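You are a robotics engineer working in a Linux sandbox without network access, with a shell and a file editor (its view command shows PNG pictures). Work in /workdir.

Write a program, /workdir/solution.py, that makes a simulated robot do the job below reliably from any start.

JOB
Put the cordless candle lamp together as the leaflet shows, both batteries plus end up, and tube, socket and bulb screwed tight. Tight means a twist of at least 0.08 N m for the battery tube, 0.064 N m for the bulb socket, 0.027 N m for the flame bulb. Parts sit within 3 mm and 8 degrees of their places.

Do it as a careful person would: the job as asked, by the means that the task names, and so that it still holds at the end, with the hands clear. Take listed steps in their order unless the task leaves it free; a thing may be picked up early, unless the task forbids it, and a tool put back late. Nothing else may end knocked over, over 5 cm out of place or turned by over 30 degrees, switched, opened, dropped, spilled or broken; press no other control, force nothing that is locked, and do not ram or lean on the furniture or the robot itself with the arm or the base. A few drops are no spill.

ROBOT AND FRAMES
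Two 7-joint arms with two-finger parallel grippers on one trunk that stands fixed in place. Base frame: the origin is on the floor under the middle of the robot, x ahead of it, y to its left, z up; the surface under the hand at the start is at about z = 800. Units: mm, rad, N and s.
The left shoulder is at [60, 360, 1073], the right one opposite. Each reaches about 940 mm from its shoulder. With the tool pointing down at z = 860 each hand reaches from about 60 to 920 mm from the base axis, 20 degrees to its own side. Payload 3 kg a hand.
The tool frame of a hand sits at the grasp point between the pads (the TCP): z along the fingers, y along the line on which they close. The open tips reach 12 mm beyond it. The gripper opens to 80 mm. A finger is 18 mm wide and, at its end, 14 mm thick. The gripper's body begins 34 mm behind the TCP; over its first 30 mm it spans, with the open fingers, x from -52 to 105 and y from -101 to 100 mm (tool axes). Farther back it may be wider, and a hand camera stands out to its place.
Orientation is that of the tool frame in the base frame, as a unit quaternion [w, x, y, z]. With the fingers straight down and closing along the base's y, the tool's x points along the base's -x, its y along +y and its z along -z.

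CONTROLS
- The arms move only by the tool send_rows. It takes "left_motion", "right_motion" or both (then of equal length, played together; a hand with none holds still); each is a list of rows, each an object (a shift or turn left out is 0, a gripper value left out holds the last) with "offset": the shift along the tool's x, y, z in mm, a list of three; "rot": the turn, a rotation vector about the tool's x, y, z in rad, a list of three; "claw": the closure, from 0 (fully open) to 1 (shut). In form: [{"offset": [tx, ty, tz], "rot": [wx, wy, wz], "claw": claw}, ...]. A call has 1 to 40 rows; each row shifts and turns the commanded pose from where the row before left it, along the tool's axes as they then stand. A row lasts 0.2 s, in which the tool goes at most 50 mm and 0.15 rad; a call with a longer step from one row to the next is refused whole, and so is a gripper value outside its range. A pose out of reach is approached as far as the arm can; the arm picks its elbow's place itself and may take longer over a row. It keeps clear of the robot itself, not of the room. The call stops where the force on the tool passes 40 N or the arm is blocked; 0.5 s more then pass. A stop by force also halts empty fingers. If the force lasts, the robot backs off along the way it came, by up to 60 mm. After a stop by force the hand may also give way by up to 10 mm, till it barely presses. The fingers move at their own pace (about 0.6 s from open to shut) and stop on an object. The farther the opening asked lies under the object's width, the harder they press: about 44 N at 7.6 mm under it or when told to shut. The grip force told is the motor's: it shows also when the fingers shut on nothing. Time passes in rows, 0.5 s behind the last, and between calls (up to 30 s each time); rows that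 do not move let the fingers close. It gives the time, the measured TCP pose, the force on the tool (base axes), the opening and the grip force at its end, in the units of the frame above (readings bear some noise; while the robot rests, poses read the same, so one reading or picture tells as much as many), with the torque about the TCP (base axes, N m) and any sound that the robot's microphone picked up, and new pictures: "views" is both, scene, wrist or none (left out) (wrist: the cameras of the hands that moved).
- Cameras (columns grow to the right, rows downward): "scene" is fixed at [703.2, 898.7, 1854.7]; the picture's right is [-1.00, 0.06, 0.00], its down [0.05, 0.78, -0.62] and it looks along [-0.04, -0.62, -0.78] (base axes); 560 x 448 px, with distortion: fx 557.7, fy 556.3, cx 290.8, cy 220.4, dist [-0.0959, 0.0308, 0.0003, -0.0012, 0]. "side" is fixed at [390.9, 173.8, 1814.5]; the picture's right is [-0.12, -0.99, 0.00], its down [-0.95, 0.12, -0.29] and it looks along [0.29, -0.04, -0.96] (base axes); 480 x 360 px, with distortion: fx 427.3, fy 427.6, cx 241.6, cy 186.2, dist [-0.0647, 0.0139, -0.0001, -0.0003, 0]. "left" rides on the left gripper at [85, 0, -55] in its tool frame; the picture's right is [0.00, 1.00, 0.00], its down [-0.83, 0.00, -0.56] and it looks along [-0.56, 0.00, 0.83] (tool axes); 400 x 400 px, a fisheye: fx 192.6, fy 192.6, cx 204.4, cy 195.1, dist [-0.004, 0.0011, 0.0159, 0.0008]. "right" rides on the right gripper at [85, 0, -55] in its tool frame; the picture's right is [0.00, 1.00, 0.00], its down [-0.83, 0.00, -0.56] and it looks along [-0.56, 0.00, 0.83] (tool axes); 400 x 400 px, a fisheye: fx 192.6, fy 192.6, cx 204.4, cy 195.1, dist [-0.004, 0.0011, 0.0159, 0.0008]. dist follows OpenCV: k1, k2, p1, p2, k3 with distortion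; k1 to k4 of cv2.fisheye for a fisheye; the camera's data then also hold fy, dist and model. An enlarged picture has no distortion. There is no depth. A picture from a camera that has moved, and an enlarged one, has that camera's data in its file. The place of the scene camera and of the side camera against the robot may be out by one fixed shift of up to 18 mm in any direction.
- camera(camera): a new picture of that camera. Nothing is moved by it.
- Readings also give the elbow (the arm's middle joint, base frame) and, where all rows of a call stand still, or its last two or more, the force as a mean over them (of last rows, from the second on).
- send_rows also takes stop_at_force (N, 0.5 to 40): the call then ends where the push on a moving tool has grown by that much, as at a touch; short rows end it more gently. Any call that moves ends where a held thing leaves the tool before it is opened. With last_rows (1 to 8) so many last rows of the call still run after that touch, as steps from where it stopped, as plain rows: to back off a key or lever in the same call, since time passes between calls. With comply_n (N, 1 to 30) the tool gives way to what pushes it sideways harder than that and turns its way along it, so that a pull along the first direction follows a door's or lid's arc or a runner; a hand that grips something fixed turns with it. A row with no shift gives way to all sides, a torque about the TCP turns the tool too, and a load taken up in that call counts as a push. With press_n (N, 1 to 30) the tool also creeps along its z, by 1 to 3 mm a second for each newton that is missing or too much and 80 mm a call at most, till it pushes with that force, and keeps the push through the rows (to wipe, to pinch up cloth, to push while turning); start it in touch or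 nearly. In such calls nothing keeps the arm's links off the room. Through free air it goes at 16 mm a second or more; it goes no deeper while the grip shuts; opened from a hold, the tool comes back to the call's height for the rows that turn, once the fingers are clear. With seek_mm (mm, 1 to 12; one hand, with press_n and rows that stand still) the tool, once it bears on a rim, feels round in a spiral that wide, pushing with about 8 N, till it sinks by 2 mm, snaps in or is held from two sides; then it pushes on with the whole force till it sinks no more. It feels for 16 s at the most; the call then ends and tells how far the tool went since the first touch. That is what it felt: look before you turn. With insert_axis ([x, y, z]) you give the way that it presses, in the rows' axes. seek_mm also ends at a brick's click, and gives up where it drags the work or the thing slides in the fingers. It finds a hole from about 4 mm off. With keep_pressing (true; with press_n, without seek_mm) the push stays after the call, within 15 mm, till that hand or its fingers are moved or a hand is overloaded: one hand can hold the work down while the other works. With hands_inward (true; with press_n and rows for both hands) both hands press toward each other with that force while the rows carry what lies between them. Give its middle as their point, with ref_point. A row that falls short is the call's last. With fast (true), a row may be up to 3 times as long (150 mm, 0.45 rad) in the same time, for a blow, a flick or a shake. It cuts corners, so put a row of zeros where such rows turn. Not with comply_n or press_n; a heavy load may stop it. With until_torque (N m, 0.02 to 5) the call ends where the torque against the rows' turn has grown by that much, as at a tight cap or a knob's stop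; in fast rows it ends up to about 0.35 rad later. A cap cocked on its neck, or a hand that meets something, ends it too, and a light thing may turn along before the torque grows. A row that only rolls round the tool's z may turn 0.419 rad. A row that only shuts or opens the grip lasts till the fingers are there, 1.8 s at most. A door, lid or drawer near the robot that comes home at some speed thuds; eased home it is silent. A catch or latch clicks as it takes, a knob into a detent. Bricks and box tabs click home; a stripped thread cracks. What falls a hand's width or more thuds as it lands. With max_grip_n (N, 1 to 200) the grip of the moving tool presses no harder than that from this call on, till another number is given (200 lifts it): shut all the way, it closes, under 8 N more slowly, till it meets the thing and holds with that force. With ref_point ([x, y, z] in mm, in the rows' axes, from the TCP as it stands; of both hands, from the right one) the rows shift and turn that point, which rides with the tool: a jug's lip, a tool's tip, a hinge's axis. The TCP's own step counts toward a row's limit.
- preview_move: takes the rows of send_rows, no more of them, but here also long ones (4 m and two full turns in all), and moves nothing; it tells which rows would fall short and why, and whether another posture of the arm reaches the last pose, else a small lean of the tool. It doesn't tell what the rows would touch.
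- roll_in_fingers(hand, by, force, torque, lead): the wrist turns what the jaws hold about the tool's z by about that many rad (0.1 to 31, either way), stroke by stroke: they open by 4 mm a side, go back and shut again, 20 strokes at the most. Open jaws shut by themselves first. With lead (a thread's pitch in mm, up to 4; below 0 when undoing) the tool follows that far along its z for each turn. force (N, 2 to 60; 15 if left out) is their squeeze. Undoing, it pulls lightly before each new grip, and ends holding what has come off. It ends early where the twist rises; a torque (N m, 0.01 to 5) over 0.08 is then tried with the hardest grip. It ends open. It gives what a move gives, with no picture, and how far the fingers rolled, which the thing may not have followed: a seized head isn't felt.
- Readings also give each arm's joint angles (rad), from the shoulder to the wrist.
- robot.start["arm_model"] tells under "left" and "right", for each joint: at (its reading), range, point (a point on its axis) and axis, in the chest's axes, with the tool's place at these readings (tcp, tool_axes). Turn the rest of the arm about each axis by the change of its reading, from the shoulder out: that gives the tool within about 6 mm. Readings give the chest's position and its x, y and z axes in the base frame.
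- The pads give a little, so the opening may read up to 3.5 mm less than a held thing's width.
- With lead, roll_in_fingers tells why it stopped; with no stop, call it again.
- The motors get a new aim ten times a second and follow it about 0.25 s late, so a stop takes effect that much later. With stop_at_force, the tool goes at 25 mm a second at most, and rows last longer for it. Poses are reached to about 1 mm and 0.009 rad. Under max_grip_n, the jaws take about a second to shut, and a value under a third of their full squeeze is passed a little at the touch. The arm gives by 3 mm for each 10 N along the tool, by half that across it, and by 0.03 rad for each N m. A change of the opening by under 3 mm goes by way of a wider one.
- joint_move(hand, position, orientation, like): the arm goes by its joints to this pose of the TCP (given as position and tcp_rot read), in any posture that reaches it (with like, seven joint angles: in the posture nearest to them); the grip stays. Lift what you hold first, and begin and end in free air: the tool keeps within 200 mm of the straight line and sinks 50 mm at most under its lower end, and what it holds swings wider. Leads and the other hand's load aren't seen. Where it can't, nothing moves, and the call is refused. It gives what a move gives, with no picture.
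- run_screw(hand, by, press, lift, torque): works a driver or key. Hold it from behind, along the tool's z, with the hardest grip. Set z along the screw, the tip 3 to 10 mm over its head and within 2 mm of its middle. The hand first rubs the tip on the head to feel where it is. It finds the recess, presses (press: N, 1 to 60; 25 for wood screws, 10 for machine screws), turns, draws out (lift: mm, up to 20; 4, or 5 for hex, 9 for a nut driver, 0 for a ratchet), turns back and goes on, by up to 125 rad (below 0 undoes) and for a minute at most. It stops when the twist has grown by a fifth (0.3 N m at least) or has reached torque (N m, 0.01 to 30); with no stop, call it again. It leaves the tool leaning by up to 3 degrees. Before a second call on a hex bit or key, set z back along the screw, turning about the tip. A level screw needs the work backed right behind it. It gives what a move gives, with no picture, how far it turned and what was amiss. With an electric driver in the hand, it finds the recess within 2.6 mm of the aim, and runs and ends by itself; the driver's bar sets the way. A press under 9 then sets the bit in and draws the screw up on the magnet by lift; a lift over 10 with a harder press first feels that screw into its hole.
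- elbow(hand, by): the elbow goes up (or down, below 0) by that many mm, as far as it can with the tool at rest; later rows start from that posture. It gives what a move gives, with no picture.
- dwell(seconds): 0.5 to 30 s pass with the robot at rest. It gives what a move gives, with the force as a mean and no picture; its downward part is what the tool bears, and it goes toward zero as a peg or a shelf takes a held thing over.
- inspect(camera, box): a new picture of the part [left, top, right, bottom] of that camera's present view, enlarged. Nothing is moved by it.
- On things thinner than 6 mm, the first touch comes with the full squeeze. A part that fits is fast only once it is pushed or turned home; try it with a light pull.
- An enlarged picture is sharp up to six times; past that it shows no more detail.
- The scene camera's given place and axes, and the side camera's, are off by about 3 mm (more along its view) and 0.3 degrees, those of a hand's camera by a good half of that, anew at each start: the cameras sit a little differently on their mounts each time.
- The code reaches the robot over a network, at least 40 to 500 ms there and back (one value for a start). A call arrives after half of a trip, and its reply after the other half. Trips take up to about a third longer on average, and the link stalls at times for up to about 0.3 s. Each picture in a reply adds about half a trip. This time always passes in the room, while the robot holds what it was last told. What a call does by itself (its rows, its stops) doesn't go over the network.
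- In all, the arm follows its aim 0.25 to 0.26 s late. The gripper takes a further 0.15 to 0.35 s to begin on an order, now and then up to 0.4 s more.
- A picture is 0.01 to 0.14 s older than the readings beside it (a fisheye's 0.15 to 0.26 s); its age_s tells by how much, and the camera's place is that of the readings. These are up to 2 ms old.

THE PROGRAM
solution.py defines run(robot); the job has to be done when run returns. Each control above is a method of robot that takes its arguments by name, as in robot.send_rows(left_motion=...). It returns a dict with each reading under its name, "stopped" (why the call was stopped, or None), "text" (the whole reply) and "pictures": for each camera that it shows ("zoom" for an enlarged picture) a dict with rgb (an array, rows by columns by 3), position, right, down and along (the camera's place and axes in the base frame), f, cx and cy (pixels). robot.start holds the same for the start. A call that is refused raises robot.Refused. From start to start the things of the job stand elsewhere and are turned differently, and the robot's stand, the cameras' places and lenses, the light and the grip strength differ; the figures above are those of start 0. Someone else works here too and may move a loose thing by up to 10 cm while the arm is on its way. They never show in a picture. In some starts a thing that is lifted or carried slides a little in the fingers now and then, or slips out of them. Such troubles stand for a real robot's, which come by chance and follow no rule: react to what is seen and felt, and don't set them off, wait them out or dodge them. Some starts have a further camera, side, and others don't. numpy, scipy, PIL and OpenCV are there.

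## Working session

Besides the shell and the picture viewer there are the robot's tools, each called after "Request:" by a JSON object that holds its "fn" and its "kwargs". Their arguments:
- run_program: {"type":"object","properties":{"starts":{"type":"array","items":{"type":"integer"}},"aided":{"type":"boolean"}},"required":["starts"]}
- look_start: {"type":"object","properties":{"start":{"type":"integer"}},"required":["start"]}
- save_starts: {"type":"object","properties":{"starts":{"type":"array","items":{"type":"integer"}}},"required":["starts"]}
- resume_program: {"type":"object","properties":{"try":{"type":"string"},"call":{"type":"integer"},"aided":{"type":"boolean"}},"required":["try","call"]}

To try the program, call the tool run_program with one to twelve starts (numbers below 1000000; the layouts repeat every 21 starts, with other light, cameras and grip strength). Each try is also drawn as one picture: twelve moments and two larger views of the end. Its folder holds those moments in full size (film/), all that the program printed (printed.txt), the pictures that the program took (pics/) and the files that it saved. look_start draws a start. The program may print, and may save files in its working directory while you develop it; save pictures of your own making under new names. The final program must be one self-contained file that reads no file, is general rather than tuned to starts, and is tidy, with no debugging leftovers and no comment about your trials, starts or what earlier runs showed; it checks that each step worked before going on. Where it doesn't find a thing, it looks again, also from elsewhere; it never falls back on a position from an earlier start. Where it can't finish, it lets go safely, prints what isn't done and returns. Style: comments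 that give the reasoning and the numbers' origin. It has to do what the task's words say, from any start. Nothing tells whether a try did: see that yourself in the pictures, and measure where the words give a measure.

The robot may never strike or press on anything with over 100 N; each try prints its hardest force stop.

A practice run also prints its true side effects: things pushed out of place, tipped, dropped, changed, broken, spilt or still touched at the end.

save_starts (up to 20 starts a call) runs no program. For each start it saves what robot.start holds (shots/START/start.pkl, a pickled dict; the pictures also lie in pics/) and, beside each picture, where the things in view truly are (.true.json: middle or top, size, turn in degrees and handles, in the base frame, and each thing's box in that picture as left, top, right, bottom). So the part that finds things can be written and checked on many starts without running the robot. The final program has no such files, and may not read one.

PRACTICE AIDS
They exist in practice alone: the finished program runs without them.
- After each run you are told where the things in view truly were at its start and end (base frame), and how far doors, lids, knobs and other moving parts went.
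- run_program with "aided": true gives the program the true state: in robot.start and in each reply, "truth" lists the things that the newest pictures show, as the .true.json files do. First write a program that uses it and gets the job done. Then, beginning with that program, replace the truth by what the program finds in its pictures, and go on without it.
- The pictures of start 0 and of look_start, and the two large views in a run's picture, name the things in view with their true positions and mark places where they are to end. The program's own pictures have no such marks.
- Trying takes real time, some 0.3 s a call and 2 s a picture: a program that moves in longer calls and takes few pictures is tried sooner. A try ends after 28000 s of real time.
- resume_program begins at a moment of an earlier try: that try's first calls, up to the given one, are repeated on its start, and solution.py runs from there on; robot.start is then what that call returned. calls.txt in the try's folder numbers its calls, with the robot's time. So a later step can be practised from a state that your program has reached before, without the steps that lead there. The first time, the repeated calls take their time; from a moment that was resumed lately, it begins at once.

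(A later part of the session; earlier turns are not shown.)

```bash
cd /workdir; ls; wc -l src/*; cat mk.sh; cat src/0_head.py src/1_vision.py
```

```text
dev
mk.sh
pics
runs
shots
solution.py
src
start0
tmp
  231 src/0_head.py
  285 src/1_vision.py
  168 src/2_room.py
  315 src/3_hand.py
  286 src/4_plan.py
  390 src/5_job.py
 1675 total
#!/bin/sh
cd /workdir
if [ "$1" = final ]; then cat src/[0-9]*.py > solution.py; else cat src/[0-9]*.py dev/show.py dev/debug.py > solution.py; fi
python -m py_compile solution.py && python -m pyflakes solution.py 2>/dev/null | head; rm -rf __pycache__
"""Put the cordless candle lamp together in the order of its leaflet.

The hand cameras find the parts on the sideboard. Each part is gripped, measured in the
fingers, set on the lamp by touch, screwed tight where it has a thread, and then looked at.
All lengths are in mm, angles in rad, forces in N and torques in N m.
"""
import itertools
from contextlib import suppress
from dataclasses import dataclass, replace
from functools import cache, cached_property

import cv2
import numpy as np
from scipy.spatial.transform import Rotation

TABLE = 800.0                      # height of the sideboard's top, from the task
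UP = np.array([0.0, 0.0, 1.0])


class Trouble(Exception):
    """A step did not work out; the text says what was seen or felt."""


def unit(vector):
    return vector / np.maximum(np.linalg.norm(vector, axis=-1, keepdims=True), 1e-9)


def turn(rotation_vector):
    return Rotation.from_rotvec(rotation_vector).as_matrix()


def heading(angle):
    return np.stack([np.cos(angle), np.sin(angle), 0.0 * angle], -1)


def spokes(angles, sides):
    return np.stack([np.cos(angles), np.sin(angles)], -1) @ sides


def square_to(vectors, axes):
    """The unit vectors along what is left of these vectors without their share along the axes."""
    return unit(vectors - axes * np.sum(vectors * axes, -1, keepdims=True))


def grid(*axes):
    """All combinations of the given values, one to a row."""
    return np.stack(np.meshgrid(*axes, indexing="ij"), -1).reshape(-1, len(axes))


def span(reach, step):
    """Values from -reach to reach, zero among them, at most a step apart."""
    count = int(np.ceil(reach / step))
    return np.linspace(-reach, reach, 2 * count + 1)


# ---------------------------------------------------------------------------------------------
# The parts
# ---------------------------------------------------------------------------------------------

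# Colours are bits, so that a surface can allow several. Upright metal mirrors the blue top and
# the room, which takes it anywhere between brass, olive and grey.
BLUE, CYAN, GREY, BRASS, WOOD, AMBER, GREEN, RED = (1 << bit for bit in range(8))
METAL = BRASS | GREY | GREEN
GOLD = BRASS | GREEN               # the fringe of a highlight on brass
HOLLY = GREEN | RED | CYAN         # leaves, berries, and dark leaves against the top
ANY = 255


@dataclass(frozen=True)
class Kind:
    """A part's shape: all of them are round about one axis. Heights count from its lower end."""
    name: str
    outline: tuple      # (height, radius, colour of the stretch that ends here), bottom to top
    rims: tuple         # (height, radius) of the circles that show as sharp edges
    bore: float         # radius of the opening in its upper end
    mark: tuple         # (colour, height) of the patch by which it is spotted
    grip: float         # height at which the pads' middle takes it
    slope: float = 0.0  # of its axis when it lies on its side, from the outline

    @property
    def height(self):
        return self.outline[-1][0]

    @property
    def widest(self):
        return max(point[1] for point in self.outline)

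    @property
    def width(self):
        return 2 * self.radius(self.grip)

    def radius(self, height):
        heights, radii, _ = zip(*self.outline)
        return np.interp(height, heights, radii, left=0.0, right=0.0)


# The sizes were measured on enlarged side views of the parts.
FOOT = Kind("foot",
            ((0, 47, METAL), (4, 47, METAL), (7, 43, GOLD), (16, 16, GOLD), (22, 12.5, GOLD),
             (27, 17, GOLD), (30, 17, GOLD), (30.1, 3.7, GOLD), (40, 3.7, GOLD)),
            ((4, 47), (30, 17), (40, 3.7)), 0.0, (BRASS, 10), 28.5)
TUBE = Kind("battery tube",
            ((0, 16, METAL), (13.9, 16, METAL), (14, 16, BRASS), (14.1, 9.5, BRASS), (120, 9.5, GREY)),
            ((0, 16), (14, 16), (120, 9.3), (120, 8)), 8.0, (BRASS, 14), 107, -0.06)
BATTERY = Kind("battery",
               ((0, 6.3, CYAN), (1, 7.1, CYAN), (36, 7.1, CYAN), (48, 7.1, GREY), (48.9, 6.1, GREY), (49, 2.5, GREY),
                (50, 2.5, GREY)),
               ((1, 7.1), (36, 7.1), (48, 7.1), (50, 2.5)), 0.0, (CYAN, 16), 43)
SLEEVE = Kind("candle sleeve",
              ((0, 12.5, RED), (96, 12.5, RED)),
              ((0, 12.5), (96, 12.5), (96, 10.5)), 10.5, (RED, 48), 84)
RING = Kind("holly ring",
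            ((0, 26, HOLLY), (14.6, 26, HOLLY)),
            ((14.6, 26), (14.6, 13.45), (0, 13.45)), 13.45, (GREEN, 11), 10.5)
SOCKET = Kind("bulb socket",
              ((0, 13, METAL), (18, 13, METAL), (22, 9, BRASS)),
              ((0, 13), (18, 13), (22, 9), (22, 5.5)), 5.5, (BRASS, 20), 11)
BULB = Kind("flame bulb",
            ((0, 2.2, METAL), (3, 4.5, METAL), (12.5, 4.6, GREY), (20, 8.5, AMBER), (27, 10.5, AMBER),
             (34, 10, AMBER), (43, 7, AMBER), (52, 3.3, AMBER), (59, 0.4, AMBER)),
            ((3, 4.5), (12.5, 4.6)), 0.0, (AMBER, 32), 26.5, 0.24)


@dataclass(frozen=True)
class Step:
    """A step of the leaflet. Heights are those of the part's lower end over the table."""
    kind: Kind
    seat: float             # in the finished lamp
    meets: float = 0.0      # level with the top of what is built so far
    enters: float = 0.0     # below this it has found its way on or in
    tight: float = 0.0      # the twist that the task asks for, if it has a thread


# The heights follow from the parts' sizes and from how deep they go into each other.
STEPS = (Step(FOOT, 0), Step(TUBE, 30, 40, 37, 0.08), Step(BATTERY, 48, 150, 143), Step(BATTERY, 98, 150, 143),
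         Step(SLEEVE, 44, 150, 143), Step(RING, 44, 150, 134), Step(SOCKET, 143, 150, 148, 0.064),
         Step(BULB, 154.5, 165, 162.5, 0.027))


@cache
def built(count):
    """The lamp after so many steps, as one shape: at each height, that of the widest part."""
    steps = STEPS[:count]
    levels = sorted({step.seat + point[0] for step in steps for point in step.kind.outline})
    outline = []
    for low, high in zip(levels, levels[1:]):
        middle = (low + high) / 2
        outer = max(steps, key=lambda step: step.kind.radius(middle - step.seat))
        colour = next(point[2] for point in outer.kind.outline if outer.seat + point[0] > middle)
        ledge = colour | (outline[-1][2] if outline else 0)
        outline += [(height, outer.kind.radius(height - outer.seat), tint)
                    for height, tint in ((low + 0.01, ledge), (high - 0.01, colour))]
    rims = [(step.seat + height, radius) for step in steps for height, radius in step.kind.rims]
    return replace(FOOT, name="lamp", outline=tuple(outline), rims=tuple(rims), bore=outer.kind.bore) if count > 1 else FOOT


@dataclass(frozen=True, eq=False)
class Part:
    """A part in some pose: the middle of its lower end, and its axis toward the upper end."""
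    kind: Kind
    base: np.ndarray
    axis: np.ndarray

    def at(self, height):
        return self.base + np.multiply.outer(height, self.axis)

    @property
    def middle(self):
        return self.at(self.kind.height / 2)

    @property
    def upright(self):
        return self.axis[2] > 0.98

    @property
    def bearing(self):
        return np.arctan2(self.axis[1], self.axis[0])

    def shifted(self, shift):
        return replace(self, base=self.base + shift)

    def swung(self, rotation_vector, pivot):
        swing = turn(rotation_vector)
        return Part(self.kind, pivot + swing @ (self.base - pivot), swing @ self.axis)

    def carried(self, position, rotation):
        """The same part, given in a tool's frame, in the frame in which the tool has this pose."""
        return Part(self.kind, position + rotation @ self.base, rotation @ self.axis)

    def seen_from(self, position, rotation):
        return Part(self.kind, (self.base - position) @ rotation, self.axis @ rotation)

    def sides(self, toward):
        """Two unit vectors square to the axis and to each other, the first facing `toward`."""
        first = square_to(toward, self.axis)
        return np.array([first, np.cross(self.axis, first)])

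    @cached_property
    def any_sides(self):
        return self.sides(np.eye(3)[np.abs(self.axis).argmin()])

    def circle(self, height, radius, count=20):
        return self.at(height) + radius * spokes(np.arange(count) * 2 * np.pi / count, self.any_sides)

    @cached_property
    def skin(self):
        """Points on the surface, about 9 mm apart: closer than the thinnest piece of a hand."""
        heights = np.union1d([point[0] for point in self.kind.outline], np.arange(0, self.kind.height, 9.0))
        return np.vstack([self.circle(height, radius, max(8, int(0.7 * radius)))
                          for height, radius in zip(heights, self.kind.radius(heights))])

    def contains(self, points, margin=0.0):
        height = (points - self.base) @ self.axis
        return np.linalg.norm(points - self.at(height), axis=-1) < self.kind.radius(height) + margin

    def blocks(self, points):
        """Whether these points lie well within the part's wall, not in its bore."""
        off_axis = np.linalg.norm(np.cross(points - self.base, self.axis), axis=-1)
        return self.contains(points, -0.3) & (off_axis > self.kind.bore + 0.3 * (self.kind.bore > 0))


def standing(kind, x, y, height=0.0):
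    return Part(kind, np.array([x, y, TABLE + height]), UP)


def lying(kind, x, y, bearing):
    """A part on its side, with its middle over a place and its upper end toward a bearing."""
    run, rise = np.cos(kind.slope) * heading(bearing), np.sin(kind.slope)
    height = max(radius * np.cos(kind.slope) - along * rise for along, radius, _ in kind.outline)
    return Part(kind, np.array([x, y, TABLE + height]) - kind.height / 2 * run, run + rise * UP)


# ---------------------------------------------------------------------------------------------
# Pictures
# ---------------------------------------------------------------------------------------------

CAMERA_PLACE = np.array([85.0, 0.0, -55.0])     # in the tool frame, from the task
CAMERA_AXES = unit(np.array([[0.0, 1.0, 0.0], [-0.8268, 0.0, -0.5625], [-0.5625, 0.0, 0.8268]]))

# Each colour is a short line in the plane (log red/green, log blue/green), with a width. The
# plane's origin is the sideboard's blue, which takes out the camera's cast and the light; the
# lines were read off pixels of the parts themselves.
HUES = ((BLUE, (-0.03, 0.02), (0.03, -0.03), 0.07), (CYAN, (-0.30, 0.06), (-0.80, 0.15), 0.10),
        (GREY, (0.15, -0.17), (0.28, -0.38), 0.07), (BRASS, (0.36, -0.62), (0.50, -1.25), 0.06),
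        (WOOD, (0.47, -0.58), (0.52, -0.64), 0.05), (AMBER, (0.57, -0.90), (0.62, -1.40), 0.05),
        (GREEN, (-0.30, -0.80), (-0.10, -0.50), 0.13), (GREEN, (-0.25, -0.75), (0.10, -0.70), 0.10),
        (RED, (1.20, -0.25), (2.40, -0.25), 0.25))
HUE_STEP, HUE_LIMIT = 0.02, 2.6


def hue_chart():
    """The colour of each cell of that plane: the nearest line's, counted in its widths."""
    steps = span(HUE_LIMIT, HUE_STEP)
    cells = grid(steps, steps)
    distances = []
    for _, start, end, width in HUES:
        along = np.subtract(end, start)
        share = np.clip((cells - start) @ along / (along @ along), 0, 1)
        distances.append(np.linalg.norm(cells - start - np.outer(share, along), axis=1) / width)
    chart = np.array([hue[0] for hue in HUES], np.uint8)[np.argmin(distances, 0)]
    return np.where(np.min(distances, 0) < 3, chart, 0).astype(np.uint8).reshape(len(steps), -1)


HUE_CHART = hue_chart()


def table_colour(picture):
    """The median of the clearly blue pixels; the sideboard is the only large blue thing."""
    pixels = picture["rgb"].reshape(-1, 3) + 4.0
    blue = pixels[(pixels[:, 2] > 1.3 * pixels[:, 0]) & (pixels[:, 2] > 30)]
    if len(blue) < 0.03 * len(pixels):
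        raise Trouble("the sideboard is not in view")
    return np.median(blue, axis=0)


class View:
    """A picture of a hand's camera, with the pose that the tool had when it was taken."""

    def __init__(self, picture, opening, offset=np.zeros(3), mount_error=np.zeros(3), balance=None):
        self.picture = picture
        self.rgb = picture["rgb"].astype(np.float32)
        self.size = np.array(self.rgb.shape[1::-1])
        self.axes = np.array([picture["right"], picture["down"], picture["along"]], float)
        # The given place is the tool's pose with the nominal mount, but for a steady offset from
        # the arm's own readings; so it tells that pose too.
        self.tool_rotation = Rotation.from_matrix(self.axes.T @ CAMERA_AXES).as_matrix()
        self.tool_position = picture["position"] + offset - self.tool_rotation @ CAMERA_PLACE
        self.eye = self.tool_position + self.tool_rotation @ (CAMERA_PLACE + mount_error)
        self.centre = np.array([picture["cx"], picture["cy"]]) - 0.5    # pixels count from their middles here
        self.focal = np.array([picture["f"], picture.get("fy", picture["f"])])
        self.lens = picture["dist"] if picture.get("model") == "fisheye" else None
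        self.open = self.past_hand(opening)
        self.colours = None if balance is None else self.classify(balance)
        self.slopes = {}

    def bent(self, angle):
        """How far from the centre, in focal lengths, a ray at this angle to the axis lands."""
        if self.lens is None:
            return np.tan(np.minimum(angle, 1.5))
        return angle * (1 + sum(k * np.minimum(angle, 1.3) ** (2 * n + 2) for n, k in enumerate(self.lens)))

    def project(self, points):
        local = (points - self.eye) @ self.axes.T
        off = np.maximum(np.hypot(local[..., 0], local[..., 1]), 1e-9)
        scale = self.bent(np.arctan2(off, local[..., 2])) / off
        return self.centre + self.focal * local[..., :2] * scale[..., None]

    def on_level(self, pixels, z):
        """Where the rays of these pixels meet the level plane at height z."""
        flat = (pixels - self.centre) / self.focal
        angles = np.linspace(0, 1.4, 600)
        angle = np.interp(np.linalg.norm(flat, axis=-1, keepdims=True), self.bent(angles), angles)
        rays = np.concatenate([unit(flat) * np.sin(angle), np.cos(angle)], -1) @ self.axes
        return self.eye + rays * (z - self.eye[2]) / np.minimum(rays[..., 2:], -1e-3)

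    def pixel_size(self, point):
        pair = self.project(np.array([point, point + self.axes[0]]))
        return 1 / np.linalg.norm(pair[1] - pair[0])

    def read(self, image, points):
        """The pixels of an image of this view at these points in space, 0 outside it."""
        pixels = np.round(self.project(points)).astype(int)
        inside = ((pixels >= 0) & (pixels < self.size)).all(-1)
        pixels = np.clip(pixels, 0, self.size - 1)
        return image[pixels[..., 1], pixels[..., 0]] * inside

    def fill(self, image, points, value):
        """Paint the convex outline of some points."""
        pixels = np.clip(self.project(points), -4000, 4000)
        cv2.fillConvexPoly(image, cv2.convexHull(np.round(16 * pixels).astype(np.int32)), int(value), shift=4)

    def paint(self, image, part, value=None, swell=0.0):
        """Paint a part stretch by stretch, far end first, in its colours or with one value."""
        outline = part.kind.outline
        eye_height = (self.eye - part.base) @ part.axis
        stretches = sorted(zip(outline, outline[1:]), key=lambda ends: -abs(ends[0][0] + ends[1][0] - 2 * eye_height))
        for low, high in stretches:
            ends = np.vstack([part.circle(height, radius + swell) for height, radius, _ in (low, high)])
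            self.fill(image, ends, high[2] if value is None else value)
        if value is None and part.kind.bore and not 0 < eye_height < part.kind.height:
            self.fill(image, part.circle(np.clip(eye_height, 0, part.kind.height), part.kind.bore), ANY)

    def past_hand(self, opening):
        """The mask of the pixels that show the room, not the hand or the lens's black rim."""
        mask = np.ones(self.rgb.shape[:2], np.uint8)
        palm = [(22, 22, y, y + 20, -35, -35) for y in range(-110, 110, 20)]
        for box in [*finger_boxes(opening), *palm]:
            corners = grid(box[:2], box[2:4], box[4:])
            if box in palm:
                corners = np.vstack([corners, corners + (0, 0, -45)])
            self.fill(mask, self.tool_position + corners @ self.tool_rotation.T, 0)
        if self.lens is not None:
            mask[cv2.blur(self.rgb.max(2), (3, 3)) < 8] = 0
        return cv2.erode(mask, np.ones((3, 3), np.uint8))

    def hide(self, parts):
        """Leave out the pixels that these parts cover."""
        for part in parts:
            self.paint(self.open, part, 0, swell=1.5)

    def classify(self, balance):
        logs = np.log((cv2.GaussianBlur(self.rgb, (0, 0), 0.6) + 4) / balance)
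        cells = np.clip((logs - logs[..., 1:2] + HUE_LIMIT) / HUE_STEP + 0.5, 0, len(HUE_CHART) - 1).astype(int)
        return HUE_CHART[cells[..., 0], cells[..., 2]]

    def edge_strength(self, points, directions, blur):
        """From 0 to 1, how clear an edge runs along these directions at the points (any number
        of sets of them). A step of 12 grey levels counts half, so faint edges have their say."""
        blur = round(max(blur, 1.0), 1)
        if blur not in self.slopes:
            smooth = cv2.GaussianBlur(self.rgb, (0, 0), blur)
            across, down = (cv2.Sobel(smooth, cv2.CV_32F, x, 1 - x, scale=2.5 * blur / 8) for x in (1, 0))
            self.slopes[blur] = np.dstack([(across ** 2).mean(2), (across * down).mean(2), (down ** 2).mean(2)])
        pixels = self.project(points).astype(np.float32)
        middle = points[len(points) // 2]
        x, y = unit(self.project(middle + 0.1 * directions) - self.project(middle)).T
        xx, xy, yy = np.moveaxis(cv2.remap(self.slopes[blur], pixels, None, cv2.INTER_LINEAR), -1, 0)
        crossing = np.maximum(xx * y * y - 2 * xy * x * y + yy * x * x, 0)
        step = np.maximum(np.sqrt(crossing) - np.sqrt(np.maximum(xx + yy - crossing, 0)), 0)
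        return step / (step + 12)


def edges_of(part, view, others=()):
    """Points and directions of the rims and flanks that the view sees of a part."""
    points, directions = [], []
    to_eye = view.eye - part.base
    eye_height, sides = to_eye @ part.axis, part.sides(to_eye)
    eye_distance = max(np.linalg.norm(view.eye - part.at(eye_height)), 1e-3)
    for height, radius in part.kind.rims:
        angles = np.linspace(0, 2 * np.pi, int(np.clip(4 * radius, 16, 90)), endpoint=False)
        points.append(part.at(height) + radius * spokes(angles, sides))
        directions.append(spokes(angles + np.pi / 2, sides))
    for (low, low_radius, _), (high, high_radius, _) in zip(part.kind.outline, part.kind.outline[1:]):
        slope = (high_radius - low_radius) / (high - low)
        grazing = (low_radius + slope * (eye_height - low)) / eye_distance
        heights = np.arange(low + 1, high, 2.0)
        if abs(grazing) < 0.95 and len(heights):
            for spoke in spokes(np.arccos(grazing) * np.array([-1, 1]), sides):
                points.append(part.at(heights) + np.outer(part.kind.radius(heights), spoke))
                directions.append(np.tile(unit(part.axis + slope * spoke), (len(heights), 1)))
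    points, directions = np.vstack(points), np.vstack(directions)
    sight_lines = points + np.multiply.outer(np.geomspace(0.7, 150, 70), unit(view.eye - points))
    seen = view.read(view.open, points) > 0
    for body in (part, *others):
        seen &= ~body.blocks(sight_lines).any(0)
    return points[seen], directions[seen]


def align(view, edges, reach, finest=0.2, doubt=0.003):
    """Fit a model to the picture's edges by searching grids that get ever finer.

    edges(values) gives the model's points and directions, and how each value moves the points.
    Each value is searched as far as its reach; a little doubt for each mm keeps those near zero
    that the picture does not tell. Returns the values and the mean edge strength.
    """
    reach = np.array(reach, float)
    values = np.zeros(len(reach))
    while True:
        points, directions, motions = edges(values)
        if len(points) < 12:
            return values, 0.0
        step = max(reach.max() / (12 if len(reach) < 3 else 6), finest / 2)
        trials = grid(*(span(one, step) for one in reach))
        blur = max(0.8 * step, finest) / view.pixel_size(points.mean(0))
        scores = view.edge_strength(points + np.tensordot(trials, motions, 1), directions, blur).mean(1)
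        best = np.argmax(scores - doubt * np.linalg.norm(values + trials, axis=1))
        values = values + trials[best]
        if step <= finest / 2:
            return values, scores[best]
        reach = np.minimum(reach, 2 * step)


def fit(view, part, shifts, reach, swing=None, others=(), above=-np.inf):
    """Shift a part along some directions till its edges above some z fit best. With swing, as
    (axis, height of the pivot on the part, greatest angle), it is turned as well."""
    normal, height, angle = swing or (UP, 0.0, 0.0)
    lever = max(height, part.kind.widest)       # turns the angle into mm at the lower end

    def moved(values):
        return part.swung(normal * values[-1] / lever, part.at(height)).shifted(values[:-1] @ shifts)

    def edges(values):
        trial = moved(values if swing else np.append(values, 0.0))
        points, along = edges_of(trial, view, others)
        points, along = points[points[:, 2] > above], along[points[:, 2] > above]
        swinging = [np.cross(normal, points - trial.at(height)) / lever] if swing else []
        return points, along, np.array([*sliding(points, shifts), *swinging])

    values, strength = align(view, edges, [reach] * len(shifts) + [angle * lever] * bool(swing))
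    return moved(values if swing else np.append(values, 0.0)), strength


def sliding(points, directions):
    return np.array([np.tile(direction, (len(points), 1)) for direction in directions])


def cap_strength(view, battery):
    """How clearly the rim and the nub of a battery's plus end show; it has 1 mm of play in the tube."""
    angles = np.arange(24) * np.pi / 12
    points = np.vstack([battery.at(height) + radius * heading(angles) for height, radius in battery.kind.rims[-2:]])
    along = np.tile(heading(angles + np.pi / 2), (2, 1))
    return align(view, lambda shift: (points + shift, along, sliding(points, np.eye(3))), (1.5, 1.5, 2))[1]


def find_mount_error(view):
    """How far the camera sits from its nominal place, from the pads of the fully open hand.

    The lines are the pad's sharp borders in the tool frame, as the mean of many cameras has them.
    """
    lines = np.array([[(8.3, 50.1, -4.5), (8.3, 50.1, 6)], [(8.3, 41.5, 9.9), (8.3, 48.5, 9.9)],
                      [(7, 48.4, -6), (-7, 48.4, -6)], [(-8.3, 41.5, -6), (-8.3, 47, -6)],
                      [(-8.3, 40, -5), (-8.3, 40, -1)]])
    lines = np.vstack([lines, lines * (1, -1, 1)]) @ view.tool_rotation.T
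    points = view.tool_position + np.linspace(lines[:, 0], lines[:, 1], 8).reshape(-1, 3)
    directions = np.tile(unit(lines[:, 1] - lines[:, 0]), (8, 1))
    axes = view.tool_rotation.T
    return align(view, lambda error: (points - error @ axes, directions, -sliding(points, axes)), (6, 6, 6), 0.1, 0.0)


def likeness(part, view):
    """How well the picture's colours bear a part out, and how much of it the view could show.

    The first is the share of its outline that has the right colour (a geometric mean, so that
    each of its colours has to be there), less the share of a 3 mm band around it that has the
    part's mark too: a patch of something larger is not the part.
    """
    corners = view.project(np.vstack([part.circle(height, part.kind.widest + 3, 8) for height in (0, part.kind.height)]))
    low, high = np.clip([corners.min(0) - 2, corners.max(0) + 3], 0, view.size).astype(int)
    shown = view.read(view.open, part.skin).mean()
    if shown < 0.15 or (high - low).min() < 3:
        return 0.0, 0.0
    window = np.s_[low[1]:high[1], low[0]:high[0]]
    canvas = np.zeros_like(view.open)
    view.paint(canvas, part)
    expected, colours, seen = canvas[window], view.colours[window], view.open[window] > 0
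    width = 2 * int(np.clip(3 / view.pixel_size(part.middle), 2, 12)) + 1
    band = (cv2.dilate(expected, np.ones((width, width), np.uint8)) > 0) & (expected == 0) & seen
    hits, weights = [0.01], [1e-9]
    for colour in set(np.unique(expected[seen])) - {0, ANY}:
        patch = colours[(expected == colour) & seen]
        hits.append(max(np.mean(patch & colour > 0), 0.01))
        weights.append(np.sqrt(len(patch)))
    spill = np.mean(colours[band] == part.kind.mark[0]) if band.any() else 0.0
    return np.exp(np.average(np.log(hits), weights=weights)) - spill, shown


def patches(view, colour, z):
    """Middles and areas of the picture's patches of one colour, taken to lie at height z."""
    mask = ((view.colours == colour) & (view.open > 0)).astype(np.uint8)
    mask = cv2.morphologyEx(mask, cv2.MORPH_CLOSE, np.ones((3, 3), np.uint8))
    _, _, stats, middles = cv2.connectedComponentsWithStats(mask)
    for pixels, middle in zip(stats[1:, cv2.CC_STAT_AREA], middles[1:]):
        if pixels >= 6:
            point = view.on_level(middle, z)
            yield point, pixels * view.pixel_size(point) ** 2
```

```bash
cd /workdir; cat src/2_room.py src/3_hand.py
```

```text
# ---------------------------------------------------------------------------------------------
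# What stands where
# ---------------------------------------------------------------------------------------------

CELL = 2.0                                      # of the map of the table
MAP_X, MAP_Y = np.arange(400, 1150, CELL), np.arange(-800, 900, CELL)    # more than the arms reach
LEAFLET_WIDTH, LEAFLET_DEPTH = 420.0, 195.0     # an A3 sheet on an easel, measured
LEAFLET_PROFILE = ((0, 130, 145, LEAFLET_DEPTH), (3, 267, 267, 30))      # depth against height
BLOCK_HEIGHT = 20.0
OTHER_HEIGHT = 100.0                            # allowed for things of unknown shape
SPOTTED = 0.35                                  # least likeness of a part that counts as seen


class Room:
    """The sideboard's top and the things on it that have to stay as they are."""

    def __init__(self, views):
        self.cells = grid(MAP_X, MAP_Y, [TABLE]).reshape(len(MAP_X), len(MAP_Y), 3)
        seen = np.any([view.read(view.open, self.cells) for view in views], 0)
        blue = self.coloured(views, BLUE, 0) > 0
        top = max(self.regions(blue, 10), key=np.sum, default=None)
        if top is None:
            raise Trouble("the sideboard's top is not in view")
        rows, columns = top.sum(1), top.sum(0)
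        self.front, self.back = MAP_X[rows > 0.15 * rows.max()][[0, -1]]
        self.right, self.left = MAP_Y[columns > 0.15 * columns.max()][[0, -1]]
        self.leaflet = self.find_leaflet(seen * (2.0 * blue - 1))
        self.points = self.leaflet_points()
        self.boxes = []
        # What else hides the top from all sides over more than 50 mm is the foot, told by its
        # brass, or the wooden block, or some other thing.
        covered = seen & ~blue & self.holds(self.cells, 4)
        brass, wood = self.coloured(views, BRASS, 10), self.coloured(views, WOOD, BLOCK_HEIGHT)
        for region in self.regions(covered, 50):
            if brass[region].mean() < 0.4:
                outline = cv2.minAreaRect(self.cells[region][:, :2].astype(np.float32))
                self.add_box(outline, BLOCK_HEIGHT if wood[region].mean() > 0.4 else OTHER_HEIGHT)

    def coloured(self, views, colour, height):
        """For each cell, the share of the views with it in sight that show this colour there."""
        points = self.cells + height * UP
        votes = sum(view.read(view.open * (view.colours == colour), points).astype(float) for view in views)
        return votes / np.maximum(sum(view.read(view.open, points) for view in views), 1)

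    @staticmethod
    def regions(mask, least_width):
        disc = cv2.getStructuringElement(cv2.MORPH_ELLIPSE, (int(least_width / CELL) | 1,) * 2)
        count, labels = cv2.connectedComponents(cv2.morphologyEx(mask.astype(np.uint8), cv2.MORPH_OPEN, disc))
        return [labels == label for label in range(1, count)]

    def find_leaflet(self, blueness):
        """The middle of the sheet's lower edge and the level direction in which it leans away.

        That edge is a line of the sheet's width with bare top before it and beyond both ends.
        """
        offsets = span(LEAFLET_WIDTH / 2 + 30, CELL)
        offsets = grid(offsets, offsets).reshape(len(offsets), -1, 2)
        best = (0.6, None)
        for angle in span(0.8, 0.02):
            away = heading(angle)
            depth, along = offsets @ away[:2], np.abs(offsets @ (-away[1], away[0]))
            before = (depth < 0) & (depth > -12) & (along < LEAFLET_WIDTH / 2)
            behind = (depth > 0) & (depth < 12) & (along < LEAFLET_WIDTH / 2)
            beyond = (depth > 0) & (depth < 12) & (np.abs(along - LEAFLET_WIDTH / 2 - 12) < 12)
            pattern = 0.4 * before / before.sum() - 0.4 * behind / behind.sum() + 0.2 * beyond / beyond.sum()
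            scores = cv2.filter2D(blueness, -1, pattern) * (self.cells[..., 0] < self.back - 100)
            if scores.max() > best[0]:
                best = (scores.max(), (self.cells.reshape(-1, 3)[scores.argmax()], away))
        return best[1]

    def leaflet_points(self):
        if self.leaflet is None:
            return np.zeros((0, 3))
        middle, away = self.leaflet
        depth, along, height = grid(np.arange(0, LEAFLET_DEPTH, 6), span(LEAFLET_WIDTH / 2 + 3, 14), [0]).T
        height = np.interp(depth, *LEAFLET_PROFILE)
        ends = np.abs(along) > LEAFLET_WIDTH / 2
        sheet = middle + np.outer(depth, away) + np.outer(along, np.cross(UP, away)) + np.outer(height, UP)
        flanks = (sheet[ends] - np.multiply.outer(np.arange(14, 270, 14), UP)[:, None]).reshape(-1, 3)
        return np.vstack([sheet, flanks[flanks[:, 2] > TABLE]])

    def add_box(self, outline, height):
        (x, y), size, degrees = outline
        middle, half, axes = np.array([x, y, TABLE]), np.add(size, 2) / 2, turn(np.radians(degrees) * UP)
        local = grid(span(half[0], 10), span(half[1], 10), np.arange(height, 0, -14))
        outer = (np.abs(local[:, :2]) > half - 1).any(1) | (local[:, 2] == height)
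        self.points = np.vstack([self.points, middle + local[outer] @ axes.T])
        self.boxes.append((middle, half, axes))

    def holds(self, points, margin=0.0):
        """Whether these points lie over the bare top, with a margin to its edges and to what
        stands on it. Behind the leaflet does not count."""
        x, y = points[..., 0], points[..., 1]
        inside = np.min([x - self.front, self.back - x, y - self.right, self.left - y], 0) > margin
        if self.leaflet is not None:
            middle, away = self.leaflet
            beside = np.abs((points - middle) @ np.cross(UP, away)) - LEAFLET_WIDTH / 2
            inside &= np.maximum(beside, (middle - points) @ away) > margin
        for middle, half, axes in self.boxes:
            inside &= (np.abs((points - middle) @ axes[:, :2]) - half).max(-1) > margin
        return inside

    def hide_leaflet(self, view):
        """Leave out the sheet's pixels: its drawings have the colours of the parts."""
        if self.leaflet is not None:
            middle, away = self.leaflet
            top = LEAFLET_PROFILE[0][1] * away + LEAFLET_PROFILE[1][1] * UP
            corners = grid(span(LEAFLET_WIDTH / 2, 21), np.linspace(0, 1, 9))
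            corners = (middle + np.outer(corners[:, 0], np.cross(UP, away)) + np.outer(corners[:, 1], top)).reshape(-1, 9, 3)
            for row, column in itertools.product(range(len(corners) - 1), range(8)):
                view.fill(view.open, corners[row:row + 2, column:column + 2].reshape(-1, 3), 0)


def backing(part, views):
    """The part's likeness over the views, each counting by how much of it they could show."""
    scores, shown = np.transpose([likeness(part, view) for view in views])
    return scores @ shown / max(shown.sum(), 0.6)


def settle(part, views):
    """Move a guess about on the table till the views back it best."""
    score = backing(part, views)
    for step in (6.0, 3.0, 1.5):
        for _ in range(4):
            trials = [part.shifted(step * heading(quarter * np.pi / 2)) for quarter in range(4)]
            if not part.upright:
                trials += [part.swung(way * step / part.kind.height * UP, part.middle) for way in (-1.5, 1.5)]
            scores = [backing(trial, views) for trial in trials]
            if max(scores) <= score:
                break
            score, part = max(scores), trials[np.argmax(scores)]
    return score, part


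def apart(one, other):
    """Whether two parts could both be where they are thought to be."""
    return not (one.contains(other.at(np.linspace(1, other.kind.height - 1, 9)), other.kind.radius(5)).any()
                or other.contains(one.at(np.linspace(1, one.kind.height - 1, 9)), one.kind.radius(5)).any())


def spot(models, views, room, others):
    """The best backed pose, with its score, for a part that is none of the others. The models are
    the ways in which it may stand or lie; each is put with its mark on every patch of that colour."""
    kind = models[0].kind
    colour, height = kind.mark
    places = []
    for view in views:
        for point, area in patches(view, colour, models[0].at(height)[2]):
            if area > 0.25 * kind.widest ** 2 and room.holds(point, -10):
                if all(np.linalg.norm(point - place) > 5 for place in places):
                    places.append(point)
    guesses = [model.shifted(place - model.at(height)) for place in places for model in models]
    guesses = [guess for guess in guesses if all(apart(guess, other) for other in others)]
    guesses.sort(key=lambda guess: -backing(guess, views))
    found = [settle(guess, views) for guess in guesses[:3 if len(models) == 1 else 6]]
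    found = [(score, part) for score, part in found if all(apart(part, other) for other in others)]
    return max(found, key=lambda pair: pair[0], default=(0.0, None))


def find(kind, views, room, others):
    """A part of this kind, or None. One that has slipped out of the fingers may have toppled, unless it
    is flat. Standing parts score over 0.65, and other things under 0.2."""
    options = [spot([standing(kind, 0, 0)], views, room, others)]
    if options[0][0] < 0.65 and kind.height > 1.5 * kind.widest and kind.name != "lamp":
        options.append(spot([lying(kind, 0, 0, angle) for angle in np.arange(16) * np.pi / 8], views, room, others))
    score, part = max(options, key=lambda pair: pair[0])
    return part if score > SPOTTED else None

# ---------------------------------------------------------------------------------------------
# The hand's shape and the arm's reach
# ---------------------------------------------------------------------------------------------
# A pose is six numbers: the TCP, the tool's lean from straight down as a level rotation vector,
# and its yaw. The yaw is not wrapped, so it also tells which way round the wrist is wound.

PAD = 3.0           # the grooves in the pads cross this far beyond the TCP
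FULL_OPEN = 80.0
# As (x, x, y, y, z, z) in the tool frame, from the task and side views of a hand: the palm, the
# box on its back, the camera, the camera's bracket, the wrist and the lug on the wrist.
HAND_BOXES = ((-21, 21, -103, 103, -130, -34), (-54, -21, -19, 19, -86, -43), (74, 111, -24, 24, -86, -48),
              (21, 80, -24, 24, -102, -68), (-45, 45, -45, 45, -300, -103), (-62, 0, -92, 0, -160, -110))
UPPER_ARM, FOREARM = 326.6, 392.8       # from the joints' places in the arm model
WRIST_DROP, WRIST_OFFSET = 207.0, 88.0
FOREARM_KINK = 0.21                     # between the forearm's joint axis and its line
FOREARM_RADIUS, FOREARM_BULGE = 60.0, 78.0      # the wrist's housing stands out to one side
WIND = (-1.75, 3.3)                     # the last joint's range, less a third of a rad at each end


def finger_boxes(opening):
    """Tip and shank of both fingers, in the same form."""
    inner = opening / 2
    return [(-x, x, *sorted((side * (inner + near), side * (inner + far))), back, front)
            for side in (-1, 1) for x, near, far, back, front in ((10, 0, 15, -7, 12), (13, 8, 27, -36, -7))]


def rotation_of(poses):
    poses = np.asarray(poses)
    return turn(poses[..., [3, 4, 5]] * (1, 1, 0)) @ turn(poses[..., [3, 4, 5]] * UP) * (-1, 1, -1)


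def poses_for(point, local, yaws, tilts):
    """Poses with these yaws, tilted about the tool's y, that put a point of the tool on `point`."""
    yaws, tilts = np.broadcast_arrays(yaws, tilts)
    poses = np.stack([0 * yaws, 0 * yaws, 0 * yaws, tilts * np.sin(yaws), -tilts * np.cos(yaws), yaws], -1)
    poses[..., :3] = point - rotation_of(poses) @ local
    return poses


def tilt_of(held, like=None):
    """The tilt of the tool with which a part in the fingers stands upright, or lies like another."""
    tilt = np.arctan2(-held.axis[0], -held.axis[2])
    return tilt if like is None else tilt - np.sign(tilt) * np.arccos(like.axis[2])


def shifted(poses, shifts):
    return poses + shifts @ np.eye(3, 6)


def raised(poses, by):
    return shifted(poses, np.multiply.outer(by, UP))


def between(start, end, pace):
    """Poses from one to another; pace(gone, left) gives the length of each step. The steps also
    keep under the 0.15 rad that a row may turn."""
    length = max(np.linalg.norm(end[:3] - start[:3]), 1e-6)
    angle = np.linalg.norm(end[3:5] - start[3:5]) + abs(end[5] - start[5])
    longest = 0.135 * length / max(angle, 1e-9)
    gone = [0.0]
    while gone[-1] < length:
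        gone.append(min(gone[-1] + min(pace(gone[-1], length - gone[-1]), longest), length))
    return start + np.outer(np.array(gone[1:]) / length, end - start)


def line(start, end):
    """A straight way that starts gently and ends in short rows, which are met more exactly."""
    return between(start, end, lambda gone, left: min(45, 8 + gone, 1 + 0.6 * left))


class Reach:
    """What poses an arm can take, by a plain model with the elbow up."""

    def __init__(self, shoulder, sign):
        self.shoulder = shoulder
        self.sign = sign        # the arms mirror each other: +1 right, -1 left

    def wrist(self, poses):
        tool = rotation_of(poses)[..., 2]
        flange = poses[..., :3] - WRIST_DROP * tool
        return flange - WRIST_OFFSET * square_to(flange - self.shoulder, tool)

    def spare(self, poses):
        """How much farther the arm could stretch."""
        return UPPER_ARM + FOREARM - np.linalg.norm(self.wrist(poses) - self.shoulder, axis=-1)

    def forearm(self, poses):
        """Unit vectors along the forearm and square to it, downward."""
        line = self.wrist(poses) - self.shoulder
        length = np.linalg.norm(line, axis=-1, keepdims=True)
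        cosine = (length ** 2 + FOREARM ** 2 - UPPER_ARM ** 2) / (2 * length * FOREARM)
        dip = np.arccos(np.clip(cosine, -1, 1)) + FOREARM_KINK
        along = np.cos(dip) * line / length + np.sin(dip) * square_to(-UP, line / length)
        return along, square_to(-line, along)

    def wind(self, poses):
        """How far the last joint is wound; screwing a part on lowers the yaw."""
        outward = square_to(self.forearm(poses)[0], rotation_of(poses)[..., 2])
        outward = np.einsum("...i,...ij->...j", outward, turn(poses[..., 3:] * (1, 1, 0)))
        return self.sign * (poses[..., 5] - np.arctan2(outward[..., 1], outward[..., 0]))

    def allows(self, poses, spare=4.0):
        """Also keeps the tool below the forearm's line or well beside it: the wrist bends little
        upward, and has to spin to get past that line."""
        along, below = self.forearm(poses)
        tool = rotation_of(poses)[..., 2]
        bend, swing = np.sum(tool * below, -1), np.abs(np.sum(tool * np.cross(along, below), -1))
        wind = self.wind(poses)
        return ((self.spare(poses) > spare) & ((bend > 0.06) | ((swing > 0.35) & (bend > -0.1)))
                & (wind > WIND[0] - 0.05) & (wind < WIND[1] + 0.05))

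    def pulled_in(self, poses, spare=4.0):
        """The same poses, but drawn toward the shoulder where they are out of reach."""
        for _ in range(3):
            inward = unit((self.shoulder - poses[..., :3]) * (1, 1, 0))
            poses = shifted(poses, inward * np.maximum(spare - self.spare(poses), 0)[..., None])
        return poses

    def bearing(self, point):
        return np.arctan2(point[1] - self.shoulder[1], point[0] - self.shoulder[0])

    def yaws(self, point, step=0.17):
        """The yaws that the hand can take over a point, from one end of its wind to the other."""
        return self.bearing(point) + self.sign * np.linspace(*WIND, int(np.ptp(WIND) / step) + 1)

    def yaws_along(self, part, skew=0.0):
        """Those yaws with which the fingers close across a lying part, or so much askew of that."""
        yaws = part.bearing + grid(np.pi * np.arange(-3, 4), np.unique([-skew, skew])).sum(1)
        usable = self.yaws(part.base)
        return yaws[(yaws > usable.min()) & (yaws < usable.max())]

    def clearance(self, poses, opening, points, room, held=None):
        """For each pose, the least distance of the hand, the forearm and a held part from these
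        points, from the wall and, but for the fingers, from the table."""
        poses = np.atleast_2d(poses)
        rotations, wrists = rotation_of(poses), self.wrist(poses)
        corners = np.vstack([grid(box[:2], box[2:4], box[4:]) for box in HAND_BOXES])
        corners = poses[:, None, :3] + corners @ rotations.transpose(0, 2, 1)
        bulges = unit(np.cross(self.forearm(poses)[0], rotations[..., 2]))
        offsets = (points - wrists[:, None]).astype(np.float32)
        for way, ends in ((bulges, (0, FOREARM_BULGE)), (square_to(self.shoulder - wrists, bulges), (0, 300))):
            offsets -= np.clip(np.einsum("kni,ki->kn", offsets, way), *ends)[..., None] * way[:, None]
        forearm = np.minimum(np.linalg.norm(offsets, axis=-1).min(1, initial=np.inf),
                             wrists[:, 2] + FOREARM_BULGE * np.minimum(bulges[:, 2], 0) - TABLE)
        return np.min([room.back - corners[..., 0].max(1), corners[..., 2].min(1) - TABLE,
                       forearm - FOREARM_RADIUS, hand_gaps(poses, opening, points, held)], 0)


def hand_gaps(poses, opening, points, held=None):
    """For each pose, the least distance of these points from the hand and what it holds."""
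    offsets = points - poses[:, None, :3]
    near = (np.linalg.norm(offsets, axis=-1) < 280).any(0)
    local = (offsets[:, near] @ rotation_of(poses)).astype(np.float32)
    gaps = []
    for box in np.array([*HAND_BOXES, *finger_boxes(opening)], np.float32):
        outside = np.maximum(np.maximum(box[::2] - local, local - box[1::2]), 0)
        gaps.append(np.sqrt(np.einsum("kni,kni->kn", outside, outside)))
    if held is not None:
        height = (local - held.base) @ held.axis
        beside = np.linalg.norm(local - held.at(height), axis=-1) - held.kind.widest
        gaps.append(np.hypot(np.maximum(beside, 0), np.maximum(np.maximum(-height, height - held.kind.height), 0)))
    return np.min(gaps, axis=(0, 2), initial=100.0)


def lowest_point(pose, held):
    """How far the hand, with what it holds, reaches below the TCP."""
    points = [grid(box[:2], box[2:4], box[4:]) for box in (*HAND_BOXES, *finger_boxes(FULL_OPEN))]
    return -(np.vstack(points if held is None else [*points, held.skin]) @ rotation_of(pose)[2]).min()


class Arm:
    """One arm: its moves, its grip and its camera."""

    def __init__(self, robot, side):
        self.robot, self.side = robot, side
        start = robot.start
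        shoulder = np.array(start["arm_model"][side]["point"][0]) @ start["chest axes"] + start["chest position"]
        self.reach = Reach(shoulder, 1 if side == "right" else -1)
        self.held = None            # the part in the fingers, in the tool frame
        self.shunned = []           # grips that have failed
        self.take_readings(start)
        self.aim = self.pose        # rows add to the commanded pose, which is not told
        self.lens = start["pictures"][side]
        self.offset = self.pose[:3] - View(self.lens, self.opening).tool_position
        self.mount_error = self.balance = None

    def take_readings(self, reply):
        w, x, y, z = reply[f"{self.side}_tcp_rot"]
        rotation = Rotation.from_quat([x, y, z, w]).as_matrix()
        lean = unit(np.cross(-UP, rotation[:, 2])) * np.arccos(np.clip(-rotation[2, 2], -1, 1))
        across = turn(-lean) @ rotation[:, 1]
        self.pose = np.array([*reply[f"{self.side}_position"], *lean[:2], np.arctan2(-across[0], across[1])])
        wind = -reply[f"{self.side}_joint angles"][6]
        self.pose[5] += 2 * np.pi * np.round(self.reach.sign * (wind - self.reach.wind(self.pose)) / (2 * np.pi))
        self.opening = reply[f"{self.side}_grip_width"]
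        self.force = np.array(reply[f"{self.side}_force"])
        self.torque = np.array(reply[f"{self.side}_ft_torque"])

    def rows_to(self, poses):
        poses = np.vstack([self.aim, poses])
        rotations = rotation_of(poses)
        shifts = np.einsum("ni,nij->nj", np.diff(poses[:, :3], axis=0), rotations[:-1])
        turns = Rotation.from_matrix(rotations[:-1].transpose(0, 2, 1) @ rotations[1:]).as_rotvec()
        return [{"offset": shift.tolist(), "rot": rot.tolist()} for shift, rot in zip(shifts, turns)]

    def send(self, rows, **options):
        reply = self.robot.send_rows(**{f"{self.side}_motion": rows}, **options)
        self.take_readings(reply)
        if self.held is not None and self.opening < 0.3 * self.held.kind.width:
            name, self.held, self.aim = self.held.kind.name, None, self.pose
            raise Trouble(f"the {name} left the fingers")
        return reply

    def can_follow(self, poses):
        """Ask the robot itself. A third of the poses tell as much as all."""
        poses = poses[::-1][::max(3, len(poses) // 39 + 1)][::-1]
        reply = self.robot.preview_move(**{f"{self.side}_motion": self.rows_to(poses)})
        return "row" not in str(reply.get(f"{self.side} hand would fall short"))

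    def follow(self, poses, opening=None, **options):
        """Go through these poses, a row each. Returns the last reply."""
        for first in range(0, len(poses), 39):
            chunk = poses[first:first + 39]
            last = first + 39 >= len(poses)
            rows = self.rows_to(chunk) + [{}] * last
            if opening is not None:
                rows[0]["claw"] = 1 - opening / FULL_OPEN
            reply = self.send(rows, **{name: value for name, value in options.items() if last or name != "views"})
            if reply["stopped"] or "press_n" in options:
                self.aim = self.pose
                break
            # A pose is met to about 1 mm. Within that, the reading and the sum of the rows are
            # both fair guesses of the commanded pose; beyond it, only the reading is.
            miss = self.pose - chunk[-1]
            astray = np.linalg.norm(miss[:3]) > 3 or np.abs(miss[3:]).max() > 0.015
            self.aim = chunk[-1] + miss * last * (1.0 if astray else 0.4)
        return reply

    def go(self, poses, **options):
        """Follow a way through free air, and make sure of its end."""
        goal, sinking = poses[-1], poses[0][2] < self.aim[2]
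        for _ in range(3):
            reply = self.follow(poses, **options)
            if reply["stopped"] or (sinking and "leant on" in reply["text"]):
                raise Trouble(f"the {self.side} arm met something")
            miss = self.pose - goal
            if np.linalg.norm(miss[:3]) < 3 and np.abs(miss[3:]).max() < 0.015:
                return reply
            if np.linalg.norm(miss[:3]) > 25:
                break
            poses = line(self.aim, goal)
        raise Trouble(f"the {self.side} arm fell {np.linalg.norm(miss[:3]):.0f} mm short")

    def move(self, goal, **options):
        return self.go(line(self.aim, goal), **options)

    def roll(self, yaw, pace=0.41, press=None, torque=None):
        """Turn the upright tool about its z, which rows may do by 0.419 rad. Tells whether the
        torque grew by so much."""
        count = max(int(np.ceil(abs(self.aim[5] - yaw) / pace)), 1)
        rows = [{"rot": [0, 0, (self.aim[5] - yaw) / count]}] * count
        if press is None:
            reply = self.send([{"offset": [0, 0, self.aim[2] - self.pose[2]]}, *rows, {}])
        else:
            reply = self.send(rows + [{}], press_n=press, until_torque=torque)
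        # A press leaves the commanded pose deeper than the real one, by 0.6 mm for each N.
        self.aim = self.pose if reply["stopped"] else raised(self.pose, -0.6 * (press or 0))
        return "torque" in (reply["stopped"] or "")

    def feel(self, goal, pace, force):
        """Go straight at `pace` mm a row till the push grows by `force`; tells if it did."""
        return bool(self.follow(between(self.aim, goal, lambda gone, left: pace), stop_at_force=force)["stopped"])

    def seek(self, direction):
        """Feel for an opening within 3 mm, pushing along a direction in the tool frame."""
        self.send([{}] * 2, press_n=6, seek_mm=3, insert_axis=direction.tolist())
        self.aim = self.pose

    def shut(self, force):
        self.send([{"claw": 1.0}], max_grip_n=force)

    def open(self, opening):
        self.held = None
        self.send([{"claw": 1 - min(opening, FULL_OPEN) / FULL_OPEN}], max_grip_n=200)

    def holding(self, pose=None):
        """The held part in the base frame."""
        pose = self.pose if pose is None else pose
        return self.held.carried(pose[:3], rotation_of(pose))

    def calibrate(self, picture):
        error, strength = find_mount_error(View(picture, self.opening))
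        if strength < 0.6:
            raise Trouble(f"the {self.side} camera does not show its fingers")
        self.mount_error, self.balance = error, table_colour(picture)

    def view(self, picture):
        return View(picture, self.opening, self.offset, self.mount_error, self.balance)

    def zoom(self, box):
        return self.view(self.robot.inspect(camera=self.side, box=box)["pictures"]["zoom"])

    def look_at(self, points, margin=10.0):
        """An enlarged picture with these points in it, and a margin in mm around them."""
        rotation = rotation_of(self.pose)
        right, down, along = CAMERA_AXES @ rotation.T
        place = self.pose[:3] + rotation @ CAMERA_PLACE
        wide = View({**self.lens, "position": place, "right": right, "down": down, "along": along}, self.opening)
        pixels = wide.project(points)
        side = np.ptp(pixels, axis=0).max() + 2 * margin / wide.pixel_size(points.mean(0))
        side = np.clip(side, wide.size[0] / 6, 0.6 * wide.size[0])      # sharp up to six times
        corner = np.clip((pixels.min(0) + pixels.max(0) - side) / 2, 0, wide.size - side)
        return self.zoom([int(value) for value in (*corner, *(corner + side))])
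```

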